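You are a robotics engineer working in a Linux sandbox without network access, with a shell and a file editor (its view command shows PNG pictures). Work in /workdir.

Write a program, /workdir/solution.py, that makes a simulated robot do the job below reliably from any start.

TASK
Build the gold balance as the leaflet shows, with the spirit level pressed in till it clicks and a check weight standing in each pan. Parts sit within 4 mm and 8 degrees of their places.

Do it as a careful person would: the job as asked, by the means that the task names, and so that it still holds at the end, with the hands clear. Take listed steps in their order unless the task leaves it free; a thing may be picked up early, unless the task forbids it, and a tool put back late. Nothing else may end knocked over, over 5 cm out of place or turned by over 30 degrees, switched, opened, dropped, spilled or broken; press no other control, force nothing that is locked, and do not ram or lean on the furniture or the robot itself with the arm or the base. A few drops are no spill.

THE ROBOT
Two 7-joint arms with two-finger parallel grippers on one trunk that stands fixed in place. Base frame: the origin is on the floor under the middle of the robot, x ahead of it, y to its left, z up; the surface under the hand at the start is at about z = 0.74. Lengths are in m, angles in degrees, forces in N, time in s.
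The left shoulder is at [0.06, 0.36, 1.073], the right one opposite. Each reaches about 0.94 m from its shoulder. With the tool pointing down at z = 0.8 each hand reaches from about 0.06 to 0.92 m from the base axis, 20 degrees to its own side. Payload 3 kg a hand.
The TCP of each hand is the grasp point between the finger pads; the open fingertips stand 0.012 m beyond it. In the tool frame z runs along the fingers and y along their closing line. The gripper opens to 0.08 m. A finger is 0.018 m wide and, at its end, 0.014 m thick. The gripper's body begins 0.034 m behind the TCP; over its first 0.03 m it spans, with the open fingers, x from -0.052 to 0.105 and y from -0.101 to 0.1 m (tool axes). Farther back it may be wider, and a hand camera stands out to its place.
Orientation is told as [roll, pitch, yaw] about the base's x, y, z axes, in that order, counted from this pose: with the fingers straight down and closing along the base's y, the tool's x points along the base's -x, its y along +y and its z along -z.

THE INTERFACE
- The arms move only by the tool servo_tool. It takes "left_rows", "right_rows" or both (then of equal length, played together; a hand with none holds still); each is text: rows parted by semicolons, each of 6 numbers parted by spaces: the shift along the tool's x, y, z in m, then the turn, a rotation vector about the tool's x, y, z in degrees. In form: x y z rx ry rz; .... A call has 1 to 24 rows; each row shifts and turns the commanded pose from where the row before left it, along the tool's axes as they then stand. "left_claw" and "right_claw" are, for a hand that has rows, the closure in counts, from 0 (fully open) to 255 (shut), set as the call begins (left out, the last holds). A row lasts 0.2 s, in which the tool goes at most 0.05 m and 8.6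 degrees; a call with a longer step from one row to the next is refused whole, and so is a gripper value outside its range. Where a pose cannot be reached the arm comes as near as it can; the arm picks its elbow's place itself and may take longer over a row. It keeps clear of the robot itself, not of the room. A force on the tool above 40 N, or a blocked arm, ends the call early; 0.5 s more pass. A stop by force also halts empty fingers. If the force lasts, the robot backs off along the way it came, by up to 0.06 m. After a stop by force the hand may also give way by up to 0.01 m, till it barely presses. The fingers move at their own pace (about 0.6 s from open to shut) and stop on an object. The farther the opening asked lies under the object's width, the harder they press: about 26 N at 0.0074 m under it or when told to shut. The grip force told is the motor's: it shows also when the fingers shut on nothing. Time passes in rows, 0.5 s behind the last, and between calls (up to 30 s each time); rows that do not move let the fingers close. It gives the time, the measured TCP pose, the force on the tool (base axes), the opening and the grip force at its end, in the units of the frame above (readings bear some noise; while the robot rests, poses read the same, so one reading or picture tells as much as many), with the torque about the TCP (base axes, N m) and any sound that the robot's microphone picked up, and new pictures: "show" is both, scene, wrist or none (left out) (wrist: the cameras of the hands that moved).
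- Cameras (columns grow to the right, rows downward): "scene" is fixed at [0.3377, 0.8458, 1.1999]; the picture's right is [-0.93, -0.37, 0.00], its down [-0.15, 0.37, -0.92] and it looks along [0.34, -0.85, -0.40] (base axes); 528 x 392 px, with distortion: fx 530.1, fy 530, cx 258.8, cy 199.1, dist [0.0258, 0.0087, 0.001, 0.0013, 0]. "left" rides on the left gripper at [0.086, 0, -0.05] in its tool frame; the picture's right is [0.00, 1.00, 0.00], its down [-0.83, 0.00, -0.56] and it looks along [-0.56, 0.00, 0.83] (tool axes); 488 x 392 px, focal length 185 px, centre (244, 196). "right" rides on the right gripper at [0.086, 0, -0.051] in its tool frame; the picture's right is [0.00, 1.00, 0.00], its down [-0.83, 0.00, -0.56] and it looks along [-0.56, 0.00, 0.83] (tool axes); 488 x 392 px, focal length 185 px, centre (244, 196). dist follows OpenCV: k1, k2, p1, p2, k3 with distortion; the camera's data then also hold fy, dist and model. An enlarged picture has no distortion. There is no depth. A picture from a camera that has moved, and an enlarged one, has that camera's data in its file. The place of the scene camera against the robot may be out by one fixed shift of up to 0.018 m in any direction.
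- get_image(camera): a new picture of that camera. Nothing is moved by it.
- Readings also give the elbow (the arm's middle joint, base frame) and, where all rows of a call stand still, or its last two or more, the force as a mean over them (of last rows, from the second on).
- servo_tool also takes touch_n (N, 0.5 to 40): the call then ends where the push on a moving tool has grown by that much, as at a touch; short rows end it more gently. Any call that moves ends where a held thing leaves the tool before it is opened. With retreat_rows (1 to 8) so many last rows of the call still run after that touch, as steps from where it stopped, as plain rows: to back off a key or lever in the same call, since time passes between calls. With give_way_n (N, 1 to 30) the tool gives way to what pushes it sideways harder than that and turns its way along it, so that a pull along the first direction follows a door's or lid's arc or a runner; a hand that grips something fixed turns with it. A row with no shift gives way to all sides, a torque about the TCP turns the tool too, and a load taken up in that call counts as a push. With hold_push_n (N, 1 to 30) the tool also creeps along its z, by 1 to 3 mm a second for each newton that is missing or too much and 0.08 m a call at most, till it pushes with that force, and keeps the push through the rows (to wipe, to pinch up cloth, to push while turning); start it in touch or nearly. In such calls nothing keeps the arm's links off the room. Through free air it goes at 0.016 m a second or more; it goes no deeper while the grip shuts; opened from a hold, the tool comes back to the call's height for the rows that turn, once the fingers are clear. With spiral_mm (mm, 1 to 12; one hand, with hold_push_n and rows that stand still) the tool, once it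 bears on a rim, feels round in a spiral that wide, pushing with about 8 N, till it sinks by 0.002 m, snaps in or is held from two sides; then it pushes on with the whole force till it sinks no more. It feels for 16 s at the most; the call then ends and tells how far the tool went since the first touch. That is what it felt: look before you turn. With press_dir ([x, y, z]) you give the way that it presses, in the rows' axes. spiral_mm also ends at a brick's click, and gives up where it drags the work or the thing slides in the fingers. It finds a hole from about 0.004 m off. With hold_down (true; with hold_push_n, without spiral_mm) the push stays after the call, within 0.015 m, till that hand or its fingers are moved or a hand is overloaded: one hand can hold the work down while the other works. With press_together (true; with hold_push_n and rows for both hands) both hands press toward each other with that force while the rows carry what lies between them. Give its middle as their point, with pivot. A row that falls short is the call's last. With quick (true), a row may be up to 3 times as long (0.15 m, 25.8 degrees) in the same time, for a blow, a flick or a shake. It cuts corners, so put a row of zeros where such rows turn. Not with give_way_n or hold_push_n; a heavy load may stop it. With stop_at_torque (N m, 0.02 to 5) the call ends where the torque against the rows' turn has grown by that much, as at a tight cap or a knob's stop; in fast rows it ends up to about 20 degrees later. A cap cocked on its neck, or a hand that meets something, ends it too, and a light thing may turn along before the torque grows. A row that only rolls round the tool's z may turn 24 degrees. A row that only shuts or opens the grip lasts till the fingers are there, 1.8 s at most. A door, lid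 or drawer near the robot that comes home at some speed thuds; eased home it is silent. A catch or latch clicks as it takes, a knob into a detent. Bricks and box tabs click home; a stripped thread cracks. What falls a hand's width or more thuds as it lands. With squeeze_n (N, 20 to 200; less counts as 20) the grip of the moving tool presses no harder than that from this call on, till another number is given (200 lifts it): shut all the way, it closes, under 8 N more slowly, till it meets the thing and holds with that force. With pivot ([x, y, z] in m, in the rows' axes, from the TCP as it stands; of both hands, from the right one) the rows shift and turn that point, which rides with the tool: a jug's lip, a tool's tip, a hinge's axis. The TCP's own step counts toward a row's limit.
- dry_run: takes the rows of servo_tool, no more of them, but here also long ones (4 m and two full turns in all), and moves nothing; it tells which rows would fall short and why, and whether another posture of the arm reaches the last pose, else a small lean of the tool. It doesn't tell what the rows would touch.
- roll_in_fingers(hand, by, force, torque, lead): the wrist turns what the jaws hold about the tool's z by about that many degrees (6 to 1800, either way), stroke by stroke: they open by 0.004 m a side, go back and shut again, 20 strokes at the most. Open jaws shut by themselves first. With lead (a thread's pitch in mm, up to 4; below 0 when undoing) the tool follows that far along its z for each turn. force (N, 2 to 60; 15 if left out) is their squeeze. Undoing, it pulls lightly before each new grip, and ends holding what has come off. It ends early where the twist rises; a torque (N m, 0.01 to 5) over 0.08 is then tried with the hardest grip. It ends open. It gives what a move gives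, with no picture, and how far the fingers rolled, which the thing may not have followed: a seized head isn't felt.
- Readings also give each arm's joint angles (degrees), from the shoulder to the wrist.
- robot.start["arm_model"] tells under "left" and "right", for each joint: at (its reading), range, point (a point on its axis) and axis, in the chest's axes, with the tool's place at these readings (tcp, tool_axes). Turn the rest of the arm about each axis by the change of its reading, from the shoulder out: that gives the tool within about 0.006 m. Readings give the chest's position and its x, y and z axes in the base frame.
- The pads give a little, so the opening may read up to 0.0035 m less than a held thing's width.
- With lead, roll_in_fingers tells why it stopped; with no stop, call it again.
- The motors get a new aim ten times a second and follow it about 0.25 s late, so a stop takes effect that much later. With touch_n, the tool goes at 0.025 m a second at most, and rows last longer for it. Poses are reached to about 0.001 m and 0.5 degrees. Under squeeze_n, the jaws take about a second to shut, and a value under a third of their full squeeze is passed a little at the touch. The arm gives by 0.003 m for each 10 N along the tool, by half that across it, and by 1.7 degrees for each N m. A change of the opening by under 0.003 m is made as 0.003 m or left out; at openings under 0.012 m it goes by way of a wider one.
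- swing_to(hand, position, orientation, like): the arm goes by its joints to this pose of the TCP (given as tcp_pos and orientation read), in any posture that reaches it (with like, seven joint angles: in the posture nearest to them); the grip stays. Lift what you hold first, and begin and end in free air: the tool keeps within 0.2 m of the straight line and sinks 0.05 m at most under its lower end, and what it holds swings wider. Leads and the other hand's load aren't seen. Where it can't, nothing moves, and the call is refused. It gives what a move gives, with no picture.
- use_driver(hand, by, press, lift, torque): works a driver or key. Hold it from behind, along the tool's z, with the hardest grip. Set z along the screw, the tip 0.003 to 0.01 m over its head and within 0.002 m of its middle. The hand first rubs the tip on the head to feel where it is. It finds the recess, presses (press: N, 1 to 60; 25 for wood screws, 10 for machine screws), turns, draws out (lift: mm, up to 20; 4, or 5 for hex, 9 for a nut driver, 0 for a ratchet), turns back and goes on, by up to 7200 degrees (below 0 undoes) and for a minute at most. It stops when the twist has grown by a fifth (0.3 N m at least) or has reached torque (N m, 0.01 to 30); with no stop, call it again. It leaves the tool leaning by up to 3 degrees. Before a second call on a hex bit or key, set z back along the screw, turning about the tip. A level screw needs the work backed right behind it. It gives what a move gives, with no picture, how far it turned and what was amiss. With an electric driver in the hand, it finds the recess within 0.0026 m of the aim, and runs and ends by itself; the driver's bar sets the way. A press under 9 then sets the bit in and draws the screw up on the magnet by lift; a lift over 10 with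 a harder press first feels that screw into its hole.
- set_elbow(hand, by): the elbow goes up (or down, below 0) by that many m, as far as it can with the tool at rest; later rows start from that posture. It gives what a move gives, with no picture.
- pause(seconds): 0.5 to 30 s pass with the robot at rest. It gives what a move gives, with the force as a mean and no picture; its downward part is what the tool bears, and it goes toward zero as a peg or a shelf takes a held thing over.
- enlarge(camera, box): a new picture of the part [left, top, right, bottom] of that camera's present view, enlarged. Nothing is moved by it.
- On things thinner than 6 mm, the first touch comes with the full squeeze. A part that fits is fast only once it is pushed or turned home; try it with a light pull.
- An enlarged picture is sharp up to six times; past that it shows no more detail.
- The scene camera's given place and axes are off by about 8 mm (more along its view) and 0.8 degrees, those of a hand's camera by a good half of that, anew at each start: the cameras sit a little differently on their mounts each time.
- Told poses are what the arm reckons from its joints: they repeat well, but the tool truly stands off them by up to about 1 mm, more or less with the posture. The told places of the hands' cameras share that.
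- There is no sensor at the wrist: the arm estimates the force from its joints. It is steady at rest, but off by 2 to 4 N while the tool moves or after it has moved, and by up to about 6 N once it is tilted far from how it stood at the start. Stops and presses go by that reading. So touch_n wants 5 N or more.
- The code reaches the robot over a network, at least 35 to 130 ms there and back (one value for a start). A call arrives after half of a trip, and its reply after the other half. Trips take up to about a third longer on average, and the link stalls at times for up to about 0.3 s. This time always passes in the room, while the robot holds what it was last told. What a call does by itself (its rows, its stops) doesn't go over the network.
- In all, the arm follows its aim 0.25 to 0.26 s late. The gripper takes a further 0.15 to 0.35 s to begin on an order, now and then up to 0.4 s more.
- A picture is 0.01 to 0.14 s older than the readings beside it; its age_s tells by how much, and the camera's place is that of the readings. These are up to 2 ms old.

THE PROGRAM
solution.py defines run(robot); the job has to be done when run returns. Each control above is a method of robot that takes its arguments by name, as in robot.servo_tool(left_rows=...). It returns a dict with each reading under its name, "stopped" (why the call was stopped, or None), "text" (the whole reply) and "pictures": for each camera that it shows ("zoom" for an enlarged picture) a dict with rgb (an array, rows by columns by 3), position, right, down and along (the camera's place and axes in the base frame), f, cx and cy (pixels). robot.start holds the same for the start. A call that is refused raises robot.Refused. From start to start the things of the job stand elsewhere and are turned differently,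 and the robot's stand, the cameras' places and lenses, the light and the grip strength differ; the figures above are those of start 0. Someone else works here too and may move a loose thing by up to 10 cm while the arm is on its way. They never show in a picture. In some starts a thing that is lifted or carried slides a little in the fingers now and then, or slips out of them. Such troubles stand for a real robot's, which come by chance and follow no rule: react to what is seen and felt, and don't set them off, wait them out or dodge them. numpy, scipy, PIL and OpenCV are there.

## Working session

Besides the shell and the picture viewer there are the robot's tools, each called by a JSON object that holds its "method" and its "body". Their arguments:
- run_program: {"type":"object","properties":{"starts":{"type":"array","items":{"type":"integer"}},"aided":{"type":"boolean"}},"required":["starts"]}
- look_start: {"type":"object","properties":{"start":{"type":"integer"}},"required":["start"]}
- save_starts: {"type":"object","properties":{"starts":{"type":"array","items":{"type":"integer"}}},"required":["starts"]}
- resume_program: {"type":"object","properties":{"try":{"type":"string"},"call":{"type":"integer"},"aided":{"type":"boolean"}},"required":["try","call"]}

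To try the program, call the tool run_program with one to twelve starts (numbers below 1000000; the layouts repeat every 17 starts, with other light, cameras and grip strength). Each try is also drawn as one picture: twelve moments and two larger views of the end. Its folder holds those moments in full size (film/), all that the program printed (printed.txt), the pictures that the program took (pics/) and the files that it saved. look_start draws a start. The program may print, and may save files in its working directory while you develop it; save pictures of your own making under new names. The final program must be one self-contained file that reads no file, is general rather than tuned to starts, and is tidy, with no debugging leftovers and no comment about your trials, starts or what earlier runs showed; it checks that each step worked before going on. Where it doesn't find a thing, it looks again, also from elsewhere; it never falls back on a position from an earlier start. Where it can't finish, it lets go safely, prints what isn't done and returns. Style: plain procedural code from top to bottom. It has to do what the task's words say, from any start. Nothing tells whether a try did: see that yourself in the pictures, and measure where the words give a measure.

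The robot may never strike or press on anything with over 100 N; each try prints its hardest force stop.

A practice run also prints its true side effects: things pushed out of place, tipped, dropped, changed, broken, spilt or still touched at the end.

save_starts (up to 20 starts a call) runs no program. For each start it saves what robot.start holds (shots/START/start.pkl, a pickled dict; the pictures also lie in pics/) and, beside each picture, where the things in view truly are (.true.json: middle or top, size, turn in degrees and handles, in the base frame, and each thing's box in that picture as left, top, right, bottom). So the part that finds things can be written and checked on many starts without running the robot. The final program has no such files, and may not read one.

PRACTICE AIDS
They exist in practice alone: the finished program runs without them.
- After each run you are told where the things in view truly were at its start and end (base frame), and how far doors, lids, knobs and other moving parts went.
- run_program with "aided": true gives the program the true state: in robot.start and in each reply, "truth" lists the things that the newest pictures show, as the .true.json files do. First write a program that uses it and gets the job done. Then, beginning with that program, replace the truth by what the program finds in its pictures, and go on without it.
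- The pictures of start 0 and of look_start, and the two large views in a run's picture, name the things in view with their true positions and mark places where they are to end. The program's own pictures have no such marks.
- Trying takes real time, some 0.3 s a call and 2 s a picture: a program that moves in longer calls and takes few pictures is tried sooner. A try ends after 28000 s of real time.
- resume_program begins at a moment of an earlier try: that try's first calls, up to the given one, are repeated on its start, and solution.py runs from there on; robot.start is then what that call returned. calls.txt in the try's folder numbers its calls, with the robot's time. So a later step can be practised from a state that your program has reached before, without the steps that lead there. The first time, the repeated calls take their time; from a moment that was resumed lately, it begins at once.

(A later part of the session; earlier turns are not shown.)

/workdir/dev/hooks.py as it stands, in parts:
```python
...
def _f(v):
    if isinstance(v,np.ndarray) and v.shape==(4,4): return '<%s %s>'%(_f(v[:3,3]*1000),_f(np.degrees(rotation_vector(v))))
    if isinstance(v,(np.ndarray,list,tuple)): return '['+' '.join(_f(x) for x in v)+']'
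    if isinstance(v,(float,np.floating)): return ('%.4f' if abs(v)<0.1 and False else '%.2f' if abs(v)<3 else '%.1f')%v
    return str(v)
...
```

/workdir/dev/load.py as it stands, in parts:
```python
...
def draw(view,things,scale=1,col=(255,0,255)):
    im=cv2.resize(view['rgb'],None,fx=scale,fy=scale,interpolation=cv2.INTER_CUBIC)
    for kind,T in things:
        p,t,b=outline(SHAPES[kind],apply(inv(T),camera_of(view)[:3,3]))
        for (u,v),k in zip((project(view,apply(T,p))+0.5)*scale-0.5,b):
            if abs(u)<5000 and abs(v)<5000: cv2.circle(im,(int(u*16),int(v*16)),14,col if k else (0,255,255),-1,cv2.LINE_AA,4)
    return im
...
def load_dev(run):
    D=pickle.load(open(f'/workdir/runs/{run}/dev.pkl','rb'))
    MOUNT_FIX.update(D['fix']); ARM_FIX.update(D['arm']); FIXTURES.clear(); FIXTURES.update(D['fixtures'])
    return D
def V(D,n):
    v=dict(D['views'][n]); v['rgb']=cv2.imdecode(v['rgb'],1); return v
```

{"method": "run_program", "body": {"starts": [1,7,14,16,0,2], "aided": true}}

```text
start 1: the program ran to its end; ended at 1061 s after 510 calls; force stops 0; side effects: none; picture: runs/013_start1/film.png
truly, at the start (base frame, m): balance pillar middle [0.871, 0.085, 0.792], turned -113.0 degrees; gold balance beam middle [0.57, 0.075, 0.759], turned -129.0 degrees; index plate middle [0.702, 0.202, 0.787], turned -90.0 degrees; red pointer middle [0.703, 0.272, 0.777], turned -90.0 degrees; guide post middle [0.674, 0.372, 0.783], turned 49.0 degrees; trim collar middle [0.852, 0.23, 0.754], turned 47.0 degrees; pan carrier middle [0.82, -0.277, 0.756], turned 11.0 degrees; brass pan middle [0.717, -0.263, 0.761], turned -17.0 degrees; check weight middle [0.685, 0.014, 0.764], turned -125.0 degrees; guide post middle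 [0.609, 0.418, 0.749], turned -178.0 degrees; trim collar middle [0.745, 0.34, 0.754], turned 178.0 degrees; pan carrier middle [0.873, -0.151, 0.753], turned -89.0 degrees; brass pan middle [0.683, -0.37, 0.756], turned 79.0 degrees; check weight middle [0.733, -0.186, 0.764], turned -99.0 degrees; spirit level middle [0.866, 0.402, 0.748], turned -3.0 degrees; balance job board middle [0.723, 0.012, 0.763], turned -90.0 degrees
truly, at the end (base frame, m): balance pillar middle [0.784, 0.012, 0.801], turned -90.0 degrees; gold balance beam middle [0.778, 0.012, 0.838], turned -90.0 degrees; index plate middle [0.798, 0.013, 0.856], turned -90.0 degrees; red pointer middle [0.778, 0.012, 0.858], turned -34.0 degrees; guide post middle [0.778, 0.104, 0.793], turned 7.0 degrees; trim collar middle [0.778, 0.058, 0.846], turned 35.0 degrees; brass pan middle [0.778, 0.103, 0.863], turned -104.0 degrees; check weight middle [0.778, 0.103, 0.877], turned -134.0 degrees; guide post middle [0.778, -0.08, 0.793], turned 51.0 degrees; trim collar middle [0.778, -0.034, 0.846], turned 80.0 degrees; pan carrier middle [0.778, 0.104, 0.832], turned 80.0 degrees; brass pan middle [0.778, -0.079, 0.863], turned 171.0 degrees; check weight middle [0.778, -0.079, 0.877], turned -96.0 degrees; spirit level middle [0.745, 0.012, 0.775], turned -22.0 degrees
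The balance is built.

start 7: the program ran to its end; ended at 1172 s after 586 calls; force stops 0; side effects: none; picture: runs/013_start7/film.png
truly, at the start (base frame, m): balance pillar middle [0.699, 0.202, 0.794], turned -90.0 degrees; gold balance beam middle [0.554, 0.061, 0.768], turned 84.0 degrees; index plate middle [0.603, 0.202, 0.787], turned -90.0 degrees; red pointer middle [0.603, 0.272, 0.777], turned -90.0 degrees; guide post middle [0.646, 0.35, 0.783], turned 103.0 degrees; trim collar middle [0.505, 0.169, 0.754], turned -45.0 degrees; pan carrier middle [0.779, 0.088, 0.747], turned -128.0 degrees; brass pan middle [0.646, -0.22, 0.761], turned -5.0 degrees; check weight middle [0.614, -0.337, 0.764], turned 163.0 degrees; guide post middle [0.746, 0.266, 0.783], turned 12.0 degrees; trim collar middle [0.735, 0.391, 0.747], turned 1.0 degrees; pan carrier middle [0.762, -0.057, 0.755], turned -130.0 degrees; brass pan middle [0.509, -0.315, 0.761], turned 129.0 degrees; check weight middle [0.505, -0.131, 0.764], turned 114.0 degrees; spirit level middle [0.605, 0.091, 0.756], turned -171.0 degrees; balance base middle [0.678, 0.012, 0.761], turned -90.0 degrees
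truly, at the end (base frame, m): balance pillar middle [0.684, 0.012, 0.801], turned -90.0 degrees; gold balance beam middle [0.678, 0.012, 0.838], turned -90.0 degrees; index plate middle [0.694, 0.012, 0.856], turned -90.0 degrees; red pointer middle [0.677, 0.012, 0.858], turned -173.0 degrees; guide post middle [0.678, -0.08, 0.793], turned 61.0 degrees; trim collar middle [0.678, 0.058, 0.846], turned -136.0 degrees; pan carrier middle [0.678, 0.104, 0.832], turned 36.0 degrees; brass pan middle [0.678, 0.104, 0.863], turned 38.0 degrees; check weight middle [0.679, -0.08, 0.877], turned -175.0 degrees; guide post middle [0.678, 0.104, 0.793], turned -22.0 degrees; trim collar middle [0.678, -0.034, 0.846], turned 44.0 degrees; pan carrier middle [0.679, -0.081, 0.832], turned -167.0 degrees; brass pan middle [0.679, -0.081, 0.862], turned 140.0 degrees; check weight middle [0.678, 0.105, 0.878], turned 141.0 degrees; spirit level middle [0.645, 0.012, 0.775], turned 177.0 degrees
The balance is built.

start 14: the program ran to its end; ended at 839 s after 412 calls; force stops 0; side effects: none; picture: runs/013_start14/film.png
truly, at the start (base frame, m): balance pillar middle [0.829, -0.015, 0.783], turned 115.0 degrees; gold balance beam middle [0.553, -0.056, 0.76], turned -15.0 degrees; index plate middle [0.652, 0.102, 0.787], turned -90.0 degrees; red pointer middle [0.653, 0.172, 0.777], turned -90.0 degrees; guide post middle [0.858, 0.191, 0.749], turned -88.0 degrees; trim collar middle [0.565, -0.182, 0.754], turned -150.0 degrees; pan carrier middle [0.819, -0.231, 0.753], turned -114.0 degrees; brass pan middle [0.534, -0.243, 0.761], turned -88.0 degrees; check weight middle [0.716, -0.27, 0.764], turned -140.0 degrees; guide post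 middle [0.64, 0.046, 0.783], turned 70.0 degrees; trim collar middle [0.628, 0.248, 0.754], turned -162.0 degrees; pan carrier middle [0.815, -0.181, 0.754], turned 75.0 degrees; brass pan middle [0.651, -0.299, 0.761], turned 99.0 degrees; check weight middle [0.558, -0.134, 0.764], turned -128.0 degrees; spirit level middle [0.73, 0.138, 0.756], turned 147.0 degrees; balance job board middle [0.673, -0.088, 0.763], turned -90.0 degrees
truly, at the end (base frame, m): balance pillar middle [0.734, -0.088, 0.801], turned -90.0 degrees; gold balance beam middle [0.553, -0.056, 0.76], turned -15.0 degrees; index plate middle [0.744, -0.087, 0.856], turned -90.0 degrees; red pointer middle [0.653, 0.172, 0.777], turned -90.0 degrees; guide post middle [0.728, -0.18, 0.793], turned -12.0 degrees; trim collar middle [0.565, -0.182, 0.754], turned -150.0 degrees; pan carrier middle [0.819, -0.231, 0.753], turned -114.0 degrees; brass pan middle [0.534, -0.243, 0.761], turned -88.0 degrees; check weight middle [0.716, -0.27, 0.764], turned -140.0 degrees; guide post middle [0.728, 0.004, 0.793], turned 81.0 degrees; trim collar middle [0.628, 0.248, 0.754], turned -162.0 degrees; pan carrier middle [0.815, -0.181, 0.754], turned 75.0 degrees; brass pan middle [0.651, -0.299, 0.761], turned 99.0 degrees; check weight middle [0.558, -0.134, 0.764], turned -128.0 degrees; spirit level middle [0.695, -0.088, 0.775], turned 17.0 degrees
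Not set in: index plate, beam, left collar, right collar, pointer, left carrier, right carrier, left pan, right pan, left weight, right weight.

start 16: the program ran to its end; ended at 974 s after 487 calls; force stops 0; side effects: none; picture: runs/013_start16/film.png
truly, at the start (base frame, m): balance pillar middle [0.799, 0.252, 0.794], turned -90.0 degrees; gold balance beam middle [0.659, 0.021, 0.768], turned 91.0 degrees; index plate middle [0.703, 0.252, 0.787], turned -90.0 degrees; red pointer middle [0.703, 0.322, 0.777], turned -90.0 degrees; guide post middle [0.754, 0.3, 0.783], turned -130.0 degrees; trim collar middle [0.772, 0.423, 0.754], turned 158.0 degrees; pan carrier middle [0.773, -0.179, 0.756], turned -174.0 degrees; brass pan middle [0.599, 0.105, 0.761], turned -2.0 degrees; check weight middle [0.702, 0.0, 0.764], turned 161.0 degrees; guide post middle [0.694, 0.413, 0.783], turned -133.0 degrees; trim collar middle [0.606, 0.417, 0.754], turned 137.0 degrees; pan carrier middle [0.884, -0.156, 0.747], turned -21.0 degrees; brass pan middle [0.677, -0.269, 0.761], turned 120.0 degrees; check weight middle [0.579, 0.042, 0.764], turned 150.0 degrees; spirit level middle [0.754, 0.356, 0.756], turned -26.0 degrees; balance job board middle [0.723, 0.062, 0.763], turned -90.0 degrees
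truly, at the end (base frame, m): balance pillar middle [0.784, 0.062, 0.801], turned -90.0 degrees; gold balance beam middle [0.778, 0.063, 0.838], turned -90.0 degrees; index plate middle [0.794, 0.063, 0.856], turned -90.0 degrees; red pointer middle [0.778, 0.063, 0.858], turned -148.0 degrees; guide post middle [0.778, 0.154, 0.793], turned 175.0 degrees; trim collar middle [0.778, 0.108, 0.846], turned -179.0 degrees; pan carrier middle [0.778, 0.154, 0.832], turned 118.0 degrees; brass pan middle [0.779, 0.154, 0.863], turned 12.0 degrees; check weight middle [0.778, 0.154, 0.877], turned 114.0 degrees; guide post middle [0.778, -0.03, 0.793], turned -142.0 degrees; trim collar middle [0.778, 0.017, 0.846], turned 69.0 degrees; pan carrier middle [0.779, -0.029, 0.832], turned -11.0 degrees; brass pan middle [0.779, -0.029, 0.862], turned 93.0 degrees; check weight middle [0.78, -0.028, 0.877], turned 103.0 degrees; spirit level middle [0.745, 0.062, 0.775], turned 10.0 degrees
The balance is built.

start 0: the program ran to its end; ended at 1146 s after 563 calls; force stops 0; side effects: none; picture: runs/013_start0/film.png
truly, at the start (base frame, m): balance pillar middle [0.836, 0.11, 0.783], turned 9.0 degrees; gold balance beam middle [0.578, 0.21, 0.76], turned -98.0 degrees; index plate middle [0.652, 0.202, 0.787], turned -90.0 degrees; red pointer middle [0.653, 0.272, 0.777], turned -90.0 degrees; guide post middle [0.491, 0.255, 0.749], turned -89.0 degrees; trim collar middle [0.608, 0.144, 0.754], turned -74.0 degrees; pan carrier middle [0.815, -0.237, 0.754], turned 155.0 degrees; brass pan middle [0.622, -0.141, 0.761], turned -90.0 degrees; check weight middle [0.531, -0.286, 0.764], turned 17.0 degrees; guide post middle [0.585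, 0.373, 0.783], turned -132.0 degrees; trim collar middle [0.553, 0.302, 0.754], turned 2.0 degrees; pan carrier middle [0.822, -0.195, 0.752], turned 71.0 degrees; brass pan middle [0.596, 0.01, 0.761], turned 40.0 degrees; check weight middle [0.741, -0.342, 0.764], turned 21.0 degrees; spirit level middle [0.517, 0.309, 0.747], turned -174.0 degrees; balance base middle [0.728, 0.012, 0.761], turned -90.0 degrees
truly, at the end (base frame, m): balance pillar middle [0.734, 0.013, 0.801], turned -90.0 degrees; gold balance beam middle [0.729, 0.012, 0.838], turned -90.0 degrees; index plate middle [0.749, 0.012, 0.856], turned -90.0 degrees; red pointer middle [0.729, 0.012, 0.858], turned -151.0 degrees; guide post middle [0.728, 0.105, 0.793], turned 76.0 degrees; trim collar middle [0.729, 0.058, 0.846], turned -71.0 degrees; pan carrier middle [0.729, -0.08, 0.832], turned 101.0 degrees; brass pan middle [0.729, -0.08, 0.863], turned -98.0 degrees; check weight middle [0.728, 0.104, 0.877], turned 49.0 degrees; guide post middle [0.728, -0.08, 0.793], turned 105.0 degrees; trim collar middle [0.729, -0.033, 0.846], turned -91.0 degrees; pan carrier middle [0.729, 0.104, 0.832], turned -146.0 degrees; brass pan middle [0.729, 0.104, 0.863], turned 60.0 degrees; check weight middle [0.729, -0.078, 0.877], turned 49.0 degrees; spirit level middle [0.695, 0.012, 0.775], turned 158.0 degrees
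The balance is built.

start 2: the program ran to its end; ended at 1314 s after 644 calls; force stops 0; side effects: none; picture: runs/013_start2/film.png
truly, at the start (base frame, m): balance pillar middle [0.852, 0.248, 0.792], turned 13.0 degrees; gold balance beam middle [0.654, 0.023, 0.767], turned -75.0 degrees; index plate middle [0.702, 0.252, 0.787], turned -90.0 degrees; red pointer middle [0.703, 0.322, 0.777], turned -90.0 degrees; guide post middle [0.68, 0.422, 0.783], turned 139.0 degrees; trim collar middle [0.628, 0.409, 0.754], turned 0.0 degrees; pan carrier middle [0.875, -0.141, 0.765], turned -123.0 degrees; brass pan middle [0.734, -0.139, 0.761], turned 17.0 degrees; check weight middle [0.652, -0.284, 0.764], turned -118.0 degrees; guide post middle [0.656, 0.217, 0.783], turned 144.0 degrees; trim collar middle [0.663, 0.296, 0.754], turned 137.0 degrees; pan carrier middle [0.84, -0.247, 0.756], turned 12.0 degrees; brass pan middle [0.748, -0.278, 0.761], turned 26.0 degrees; check weight middle [0.549, 0.022, 0.749], turned -90.0 degrees; spirit level middle [0.822, 0.449, 0.748], turned 1.0 degrees; balance job board middle [0.723, 0.062, 0.763], turned -90.0 degrees
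truly, at the end (base frame, m): balance pillar middle [0.784, 0.062, 0.801], turned -90.0 degrees; gold balance beam middle [0.778, 0.062, 0.838], turned -90.0 degrees; index plate middle [0.798, 0.062, 0.856], turned -90.0 degrees; red pointer middle [0.778, 0.062, 0.858], turned -120.0 degrees; guide post middle [0.778, -0.029, 0.793], turned 32.0 degrees; trim collar middle [0.778, 0.016, 0.846], turned -68.0 degrees; pan carrier middle [0.778, 0.154, 0.832], turned -81.0 degrees; brass pan middle [0.779, 0.154, 0.862], turned 61.0 degrees; check weight middle [0.78, -0.029, 0.877], turned -101.0 degrees; guide post middle [0.778, 0.154, 0.793], turned 95.0 degrees; trim collar middle [0.778, 0.108, 0.846], turned 103.0 degrees; pan carrier middle [0.779, -0.03, 0.832], turned 169.0 degrees; brass pan middle [0.779, -0.029, 0.863], turned 43.0 degrees; check weight middle [0.779, 0.153, 0.877], turned -49.0 degrees; spirit level middle [0.745, 0.062, 0.775], turned -6.0 degrees
The balance is built.
```

```bash
cd /workdir; cp solution.py /tmp/sol_013.py; sed -n '/STEP index plate/,$p' runs/013_start14/log.txt | cut -c1-200 | head -70; for s in 0 1 2 7 14 16; do echo == $s; grep -E "END|DROPPED|TAKING|SPIRAL|posture|ELBOW|NO PLAN|BOARD|found@" runs/013_start$s/log.txt | cut -c1-330; done
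```

```text
STEP index plate 693.4
plan plate right final 1.07 w3 grip [0 1 58] lean2 tw52 -> lean0 tw68 
pregrasp@140 plate 0.83 [-0.22 0.09 0.02]
grasped 2.40 2.80 [-0.30 -0.05 -0.41]
inhand@141 [0.78 0.76 0.68] [-0.27 -0.19 -0.14 -0.30] prior err[-0.10 -1.50 -0.23] tilt 0/0 fit err[0.09 -1.23 -0.09] tilt 0/0
parent pillar 0.80 [-0.06 -0.09 -0.00]
  call {'touch_n': 6} | row 3 (right hand): touch
lowered [1.31 0.42 0.64] [-0.50 0.20 0.20]
located@142 right plate plate 0.41 [745.7 -87.9 858.1] err[1.71 -0.94 2.09] tilt 2/4
  posture left [-9 -5 43 134 5 50 32] elbow [0.10 0.31 1.39]
  posture left [-4 12 50 119 -11 53 53] elbow [0.18 0.31 1.37]
ELBOW left [-3.6 12.0 49.8 119.4 -11.4 53.3 52.6]
ELBOW right [13.6 -17.8 -31.8 146.6 -12.4 49.4 -8.9]
  posture left [-12 21 42 108 -17 58 38] elbow [0.24 0.34 1.35]
  posture left [-22 12 41 118 -10 54 24] elbow [0.20 0.36 1.37]
ELBOW left [-29.8 6.7 35.9 122.8 -5.0 51.8 9.1]
ELBOW left [19.2 50.1 20.7 57.6 -22.7 67.0 39.1]
found@169 pla8(693,-30,t90)
located@169 left plate plate 0.49 [692.7 -29.8 774.2] err[-51.3 57.2 -81.8] tilt 87/4
NO PLAN plate <[693.9 6.1 772.2] [62.7 74.8 -81.1]>
ELBOW left [15.7 51.7 22.4 75.0 -20.9 57.2 -49.9]
located@172 left plate plate 0.57 [693.5 -27.4 771.1] err[-50.5 59.6 -84.9] tilt 90/4
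NO PLAN plate <[693.4 -63.4 771.3] [-69.1 70.0 69.5]>
located@175 left plate plate 0.56 [693.4 -27.2 771.5] err[-50.6 59.8 -84.5] tilt 90/4
NO PLAN plate <[693.3 -63.2 771.6] [-68.8 70.4 70.0]>
located@178 left plate plate 0.57 [693.3 -29.8 771.6] err[-50.7 57.2 -84.4] tilt 90/4
END 838.7 real 1197.3 cpu 227.4
== 0
ELBOW right [4.4 49.5 23.9 76.7 -2.60 58.0 -4.6]
ELBOW right [24.9 47.1 2.20 78.1 -1.80 54.9 -84.1]
found@38 pan41(595,10,t2) pan37(621,-141,t4) bea25(578,211,t3) poi46(653,272,t0) pil31(836,111,t0) pos37(585,373,t1) pos24(491,255,t91) pla18(653,202,t0) col39(608,144,t5) col42(553,302,t5) lev33(517,310,t1) car18(815,-237,t71) car16(822,-196,t97) wei24(531,-285,t2) wei23(741,-342,t0)
ELBOW right [12.1 38.6 -12.2 95.7 10.4 46.8 53.7]
ELBOW right [23.1 48.0 9.8 78.3 -8.6 54.7 -55.8]
ELBOW right [30.6 49.6 5.5 77.8 -6.5 36.8 3.5]
DROPPED 0.00 <[592.1 346.5 858.2] [1.74 0.96 179.1]>
  posture left [54 33 -41 133 36 29 106] elbow [0.24 0.21 1.31]
ELBOW left [36.2 31.2 -24.6 133.5 21.3 22.1 116.1]
  posture left [66 32 -53 120 -4 34 72] elbow [0.20 0.20 1.32]
  posture left [62 42 -49 122 2 25 83] elbow [0.23 0.17 1.27]
  posture left [58 49 -43 119 5 20 84] elbow [0.26 0.15 1.23]
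  posture left [58 50 -44 119 5 19 85] elbow [0.26 0.15 1.23]
ELBOW left [37.9 40.1 -26.2 117.2 -33.6 24.0 110.9]
  posture left [66 48 -52 116 -22 -17 64] elbow [0.23 0.14 1.24]
  posture left [66 49 -52 116 -22 -17 64] elbow [0.23 0.14 1.24]
  posture left [66 51 -52 115 -20 -18 65] elbow [0.23 0.13 1.23]
  posture left [65 56 -51 114 -18 -20 65] elbow [0.24 0.12 1.21]
  posture left [65 56 -51 114 -18 -20 65] elbow [0.24 0.12 1.21]
  posture left [66 53 -51 115 -19 -19 64] elbow [0.24 0.13 1.22]
ELBOW left [57.0 47.3 -32.2 113.9 27.1 -19.1 13.7]
ELBOW left [39.0 41.4 -23.4 84.3 18.1 58.1 50.2]
ELBOW right [34.9 -17.4 -32.3 130.0 -10.1 65.0 8.1]
ELBOW right [34.9 -17.4 -32.3 130.0 -10.1 65.0 8.1]
DROPPED 0.00 <[569.4 -99.9 794.0] [0.69 0.13 -134.7]>
found@188 wei21(553,-174,t1)
ELBOW right [12.9 38.8 13.5 79.2 -9.7 63.1 -54.7]
END 1145.6 real 1607.4 cpu 239.4
== 1
  posture left [-9 3 44 127 -3 51 36] elbow [0.14 0.32 1.39]
ELBOW left [-9.2 3.1 43.8 126.9 -2.80 50.9 36.4]
  posture left [-19 20 40 109 -15 57 27] elbow [0.23 0.36 1.35]
ELBOW left [-35.0 12.8 32.1 115.3 -8.4 54.1 1.40]
  posture left [-9 52 42 85 -44 46 -47] elbow [0.35 0.35 1.22]
ELBOW left [6.7 44.7 20.1 87.2 -21.1 39.5 -58.2]
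ELBOW right [3.8 51.0 23.3 75.8 -1.60 49.2 -6.1]
found@38 pan42(682,-369,t31) pan40(715,-263,t0) bea19(570,75,t4) poi55(702,272,t0) pil36(870,85,t0) pos35(673,372,t1) pos32(608,418,t89) pla30(702,202,t0) col45(851,230,t4) col36(744,340,t7) lev22(864,401,t106) car24(872,-150,t61) car16(818,-276,t86) wei21(732,-186,t2) wei17(684,14,t0)
ELBOW left [23.0 41.5 -25.1 94.4 21.9 49.0 47.2]
ELBOW left [16.1 21.1 -21.5 127.0 13.4 33.9 50.9]
  posture left [76 51 -40 109 -12 30 103] elbow [0.18 0.10 1.22]
ELBOW left [59.7 44.2 -23.9 106.8 -36.8 35.2 118.3]
SPIRAL [-0.69 -0.44 -0.43] [2.60 -0.10 2.00]
ELBOW left [45.0 68.5 -14.7 56.4 -41.7 42.6 92.5]
ELBOW left [25.5 56.5 9.1 65.6 -10.3 42.5 -55.1]
  posture right [-17 58 43 80 20 45 -97] elbow [0.36 -0.39 1.19]
  posture right [-17 59 43 80 20 44 -98] elbow [0.37 -0.40 1.18]
  posture right [-16 62 42 79 20 43 -100] elbow [0.37 -0.39 1.17]
  posture right [-16 62 42 79 20 43 -100] elbow [0.37 -0.39 1.17]
  posture right [-17 60 42 80 20 44 -99] elbow [0.37 -0.39 1.18]
ELBOW right [-2.00 53.0 20.7 77.7 44.6 50.7 -109.7]
ELBOW right [39.4 45.8 -24.4 79.4 21.9 51.0 48.7]
ELBOW right [31.5 -16.8 -29.2 130.4 -8.9 64.7 7.1]
ELBOW right [31.5 -16.8 -29.2 130.4 -8.9 64.7 7.1]
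END 1061.3 real 1508.2 cpu 238.1
== 2
ELBOW right [13.6 56.2 22.7 66.4 -22.9 53.7 -75.1]
found@38 pan40(748,-278,t1) pan44(734,-140,t0) bea22(653,23,t5) poi57(704,322,t0) pil38(852,248,t2) pos51(656,217,t1) pos38(680,422,t0) pla24(703,252,t0) col44(664,296,t1) col40(628,409,t3) lev21(823,449,t104) car28(875,-141,t2) car21(838,-248,t76) wei19(550,21,t98) wei23(651,-284,t3)
ELBOW left [34.8 25.0 -12.4 119.2 8.3 36.5 54.7]
DROPPED 0.00 <[875.1 -140.7 868.6] [-0.00 -0.01 2.60]>
  posture right [-2 60 43 88 -30 51 -134] elbow [0.36 -0.31 1.18]
  posture right [-1 61 43 87 -31 50 -135] elbow [0.37 -0.31 1.17]
  posture right [-1 62 43 87 -31 50 -135] elbow [0.37 -0.31 1.17]
  posture right [-1 62 43 87 -31 50 -135] elbow [0.37 -0.31 1.17]
  posture right [-2 60 44 88 -30 51 -135] elbow [0.36 -0.31 1.18]
ELBOW right [16.1 49.8 20.3 88.9 -1.50 46.6 -150.7]
ELBOW right [48.0 67.6 -19.0 54.8 -29.8 27.9 68.6]
ELBOW right [9.3 35.0 20.3 107.3 -18.1 40.9 -48.2]
ELBOW right [8.3 47.9 17.8 85.7 30.8 27.2 -74.9]
ELBOW right [8.0 -14.5 -7.3 130.1 -2.00 64.4 1.80]
DROPPED 0.00 <[747.9 -272.9 871.2] [0.37 0.23 -143.1]>
  posture right [32 36 9 116 -108 32 -43] elbow [0.27 -0.22 1.28]
  posture right [32 41 8 114 -111 33 -39] elbow [0.28 -0.21 1.26]
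  posture right [32 41 8 114 -112 33 -39] elbow [0.28 -0.21 1.26]
  posture right [-11 63 49 98 -21 35 -77] elbow [0.37 -0.36 1.17]
  posture right [-11 64 48 97 -22 34 -77] elbow [0.37 -0.36 1.16]
  posture right [-10 64 48 97 -22 34 -77] elbow [0.38 -0.36 1.16]
  posture right [-10 64 48 97 -22 34 -77] elbow [0.38 -0.36 1.16]
  posture right [-12 62 49 98 -21 35 -77] elbow [0.37 -0.36 1.17]
ELBOW right [12.7 47.7 22.1 98.0 23.8 36.0 -104.3]
  posture right [47 -21 -43 130 -15 66 12] elbow [0.06 -0.44 1.39]
DROPPED 0.00 <[673.3 88.6 889.5] [0.49 0.05 -141.1]>
ELBOW right [35.7 -18.7 -28.7 147.7 -11.6 49.3 16.1]
found@207 wei19(630,162,t89)
DROPPED 0.00 <[630.3 173.0 819.0] [70.4 64.0 -64.5]>
ELBOW left [60.4 41.0 -28.9 114.5 -33.2 28.0 112.7]
END 1314.4 real 1764.5 cpu 281.3
== 7
ELBOW right [11.5 39.1 13.8 91.7 9.3 51.9 -11.6]
found@38 pan37(645,-220,t2) pan36(508,-314,t2) bea27(554,62,t6) poi65(603,273,t0) pil36(699,203,t0) pos46(646,350,t0) pos44(745,267,t0) pla44(603,203,t0) col20(734,392,t86) col39(505,170,t2) lev43(605,92,t1) car22(763,-57,t77) car15(780,89,t83) wei23(614,-337,t2) wei21(504,-131,t4)
ELBOW right [-4.0 15.4 29.6 137.3 -14.7 29.8 -49.8]
ELBOW left [13.7 24.1 17.3 121.3 -12.0 36.3 -51.6]
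ELBOW right [36.7 35.5 10.5 100.8 -8.4 44.5 -54.9]
found@164 col41(512,-85,t4)
ELBOW left [30.6 -16.6 -28.4 130.1 -8.9 64.8 7.0]
ELBOW left [30.6 -16.6 -28.4 130.1 -8.9 64.8 7.0]
ELBOW right [2.50 34.6 17.2 105.1 48.9 39.9 -112.4]
ELBOW right [41.5 31.5 -20.1 94.7 12.4 56.1 52.7]
ELBOW left [4.3 29.0 21.1 96.7 -12.2 56.6 -52.7]
END 1171.8 real 1651.8 cpu 246.3
== 14
ELBOW right [-1.30 39.9 18.0 91.4 5.7 51.8 -9.5]
found@62 pan39(534,-243,t2) pan37(651,-299,t0) bea28(553,-56,t2) poi61(654,171,t0) pil22(829,-16,t1) pos43(640,46,t0) pos37(858,190,t90) pla24(654,101,t0) col36(628,247,t2) col36(565,-182,t4) lev40(731,137,t6) car20(815,-181,t69) car13(819,-232,t65) wei27(558,-135,t2) wei27(716,-271,t3)
SPIRAL [0.65 0.39 0.12] [-1.70 0.10 2.90]
ELBOW left [55.3 31.0 -20.7 107.7 15.2 43.8 -9.8]
ELBOW left [56.6 31.3 -22.1 107.4 16.2 44.5 49.7]
ELBOW left [25.9 -16.0 -24.1 130.2 -7.3 64.4 5.7]
ELBOW left [55.3 68.5 -23.6 62.0 -30.1 24.5 76.6]
  posture left [-9 -5 43 134 5 50 32] elbow [0.10 0.31 1.39]
  posture left [-4 12 50 119 -11 53 53] elbow [0.18 0.31 1.37]
ELBOW left [-3.6 12.0 49.8 119.4 -11.4 53.3 52.6]
ELBOW right [13.6 -17.8 -31.8 146.6 -12.4 49.4 -8.9]
  posture left [-12 21 42 108 -17 58 38] elbow [0.24 0.34 1.35]
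  posture left [-22 12 41 118 -10 54 24] elbow [0.20 0.36 1.37]
ELBOW left [-29.8 6.7 35.9 122.8 -5.0 51.8 9.1]
ELBOW left [19.2 50.1 20.7 57.6 -22.7 67.0 39.1]
found@169 pla8(693,-30,t90)
NO PLAN plate <[693.9 6.1 772.2] [62.7 74.8 -81.1]>
ELBOW left [15.7 51.7 22.4 75.0 -20.9 57.2 -49.9]
NO PLAN plate <[693.4 -63.4 771.3] [-69.1 70.0 69.5]>
NO PLAN plate <[693.3 -63.2 771.6] [-68.8 70.4 70.0]>
END 838.7 real 1197.3 cpu 227.4
== 16
ELBOW right [23.3 54.1 7.5 66.6 -7.4 51.8 -81.6]
found@38 pan43(599,106,t1) pan45(677,-269,t2) bea15(659,22,t1) poi55(703,323,t0) pil32(799,254,t0) pos40(694,414,t2) pos37(754,301,t1) pla34(703,253,t0) col43(606,418,t5) col43(772,424,t2) lev43(754,357,t4) car27(773,-177,t79) car20(883,-154,t76) wei17(702,1,t2) wei21(578,43,t2)
DROPPED 0.00 <[617.9 -50.2 788.5] [-62.1 61.5 73.8]>
ELBOW right [-1.00 56.7 26.2 73.9 38.3 47.6 -103.4]
ELBOW right [15.2 -15.0 -14.1 130.3 -4.0 64.3 3.4]
DROPPED 0.00 <[717.3 30.5 889.1] [0.19 0.33 -123.5]>
END 974.3 real 1406.8 cpu 216.2
```

```bash
cd /workdir; cat dev/sheet.py; cat > dev/t18.py <<'EOF'
exec(open('/workdir/dev/load.py').read())
run=sys.argv[1]; D=load_dev(run); ims=[]
for n in map(int,sys.argv[2:]):
    last=next(i for i in range(n,n+4) if 'located' in D['views'][i]); guess,kind,where,merit,ns=D['views'][last]['located']
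    for i in ns: ims.append(draw(V(D,i),[(kind,where)]))
    print(kind,_f(where),merit,[V(D,i)['rgb'].shape for i in ns])
im=np.vstack([np.hstack([cv2.resize(x,(520,418)) for x in (ims[i:i+3]+[ims[0]*0]*3)[:3]]) for i in range(0,len(ims),3)])
cv2.imwrite('/tmp/v.png',im[...,::-1])
EOF
python dev/t18.py 013_start14 142 169; for s in 0 1 2 7 16; do grep -h "located.*plate" runs/013_start$s/log.txt; done; grep -h "located.*plate" runs/011_start*/log.txt | head -30
```

```text
import sys,pickle,cv2,numpy as np
def sheet(ims,cols,out,scale=1.0,labels=None):
    ims=[np.ascontiguousarray(cv2.resize(i,None,fx=scale,fy=scale,interpolation=cv2.INTER_AREA)) if scale!=1 else np.ascontiguousarray(i).copy() for i in ims]
    h=max(i.shape[0] for i in ims);w=max(i.shape[1] for i in ims)
    o=np.zeros((h*((len(ims)+cols-1)//cols),w*cols,3),np.uint8)
    for k,i in enumerate(ims):
        if i.ndim==2: i=np.dstack([i]*3)
        if labels: cv2.putText(i,str(labels[k]),(3,14),0,0.45,(255,0,255),1)
        o[k//cols*h:k//cols*h+i.shape[0],k%cols*w:k%cols*w+i.shape[1]]=i
    cv2.imwrite(out,o[:,:,::-1])
if __name__=='__main__':
    L=pickle.load(open(sys.argv[1],'rb')); a,b,cols=map(int,sys.argv[2:5]); sc=float(sys.argv[5]) if len(sys.argv)>5 else 1
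    sheet([l[4]['rgb'][::-1,::-1] for l in L[a:b]],cols,sys.argv[6] if len(sys.argv)>6 else '/tmp/a.png',sc,[f'{a+k} {l[0]}' for k,l in enumerate(L[a:b])])
plate <[744.7 -87.6 822.1] [-2.54 0.85 -179.4]> 0.4102016613964505 [(392, 488, 3), (392, 488, 3), (392, 488, 3)]
plate <[693.9 6.1 772.2] [62.7 74.8 -81.1]> 0.4876251965428997 [(392, 488, 3), (392, 488, 3), (392, 488, 3)]
located@62 left plate plate 0.89 [651.9 202.4 786.5] err[-0.09 0.41 -0.54] tilt 2/2
located@112 left plate plate 0.69 [748.4 12.6 855.1] err[-0.60 0.57 -0.91] tilt 1/4
located@62 left plate plate 0.87 [701.1 201.9 787.1] err[-0.94 -0.11 0.10] tilt 2/2
located@123 left plate plate 0.71 [797.2 12.5 855.8] err[-0.84 -0.52 -0.25] tilt 0/4
located@65 left plate plate 0.89 [701.9 252.2 787.1] err[-0.14 0.22 0.08] tilt 2/2
located@113 left plate plate 0.68 [798.0 61.9 855.3] err[0.04 -0.12 -0.68] tilt 1/4
located@65 left plate plate 0.87 [602.9 202.3 788.1] err[-0.09 0.28 1.11] tilt 1/0
located@113 left plate plate 0.90 [696.9 12.2 856.4] err[-0.14 0.23 0.42] tilt 0/0
located@59 left plate plate 0.87 [702.9 253.1 786.6] err[-0.11 1.07 -0.40] tilt 0/0
located@108 left plate plate 0.89 [795.2 63.8 855.6] err[0.19 0.84 -0.35] tilt 2/2
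located@62 left plate plate 0.86 [701.1 202.2 786.8] err[-0.89 0.18 -0.16] tilt 2/2
located@92 left plate plate 0.81 [652.0 101.5 786.5] err[0.03 -0.54 -0.52] tilt 2/2
located@2518 right plate plate 0.65 [747.7 -89.3 854.8] err[-0.30 -0.32 -1.19] tilt 1/4
located@71 left plate plate 0.86 [601.8 202.4 786.5] err[-0.20 0.45 -0.52] tilt 2/2
located@112 left plate plate 0.87 [697.3 12.5 855.3] err[0.25 0.54 -0.74] tilt 1/1
located@59 left plate plate 0.77 [702.7 253.2 786.5] err[-0.30 1.20 -0.48] tilt 0/0
located@108 left plate plate 0.82 [796.6 63.2 855.7] err[-0.45 1.25 -0.33] tilt 0/0
located@68 left plate plate 0.58 [602.7 152.4 786.1] err[0.74 0.43 -0.93] tilt 2/2
located@133 left plate plate 0.59 [695.2 -38.1 855.3] err[0.15 -0.08 -0.74] tilt 2/4
located@62 left plate plate 0.63 [603.8 201.8 785.3] err[-1.21 -0.18 -1.67] tilt 0/3
located@151 left plate plate 0.59 [696.9 12.5 856.5] err[-0.12 0.53 0.49] tilt 2/4
located@65 left plate plate 0.91 [603.0 202.2 787.1] err[0.01 0.15 0.08] tilt 0/0
located@118 left plate plate 0.51 [698.2 10.5 855.2] err[3.2 -1.51 -0.78] tilt 4/3
located@122 left plate plate 0.66 [698.5 10.0 851.0] err[3.5 -2.04 -5.0] tilt 4/3
located@127 left plate plate 0.82 [696.2 12.4 850.9] err[0.20 0.39 -5.1] tilt 0/0
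located@132 left plate plate 0.65 [604.5 202.3 784.9] err[-0.54 0.30 -2.10] tilt 1/3
located@137 left plate plate 0.91 [696.3 11.9 855.6] err[0.31 -0.12 -0.42] tilt 0/0
```

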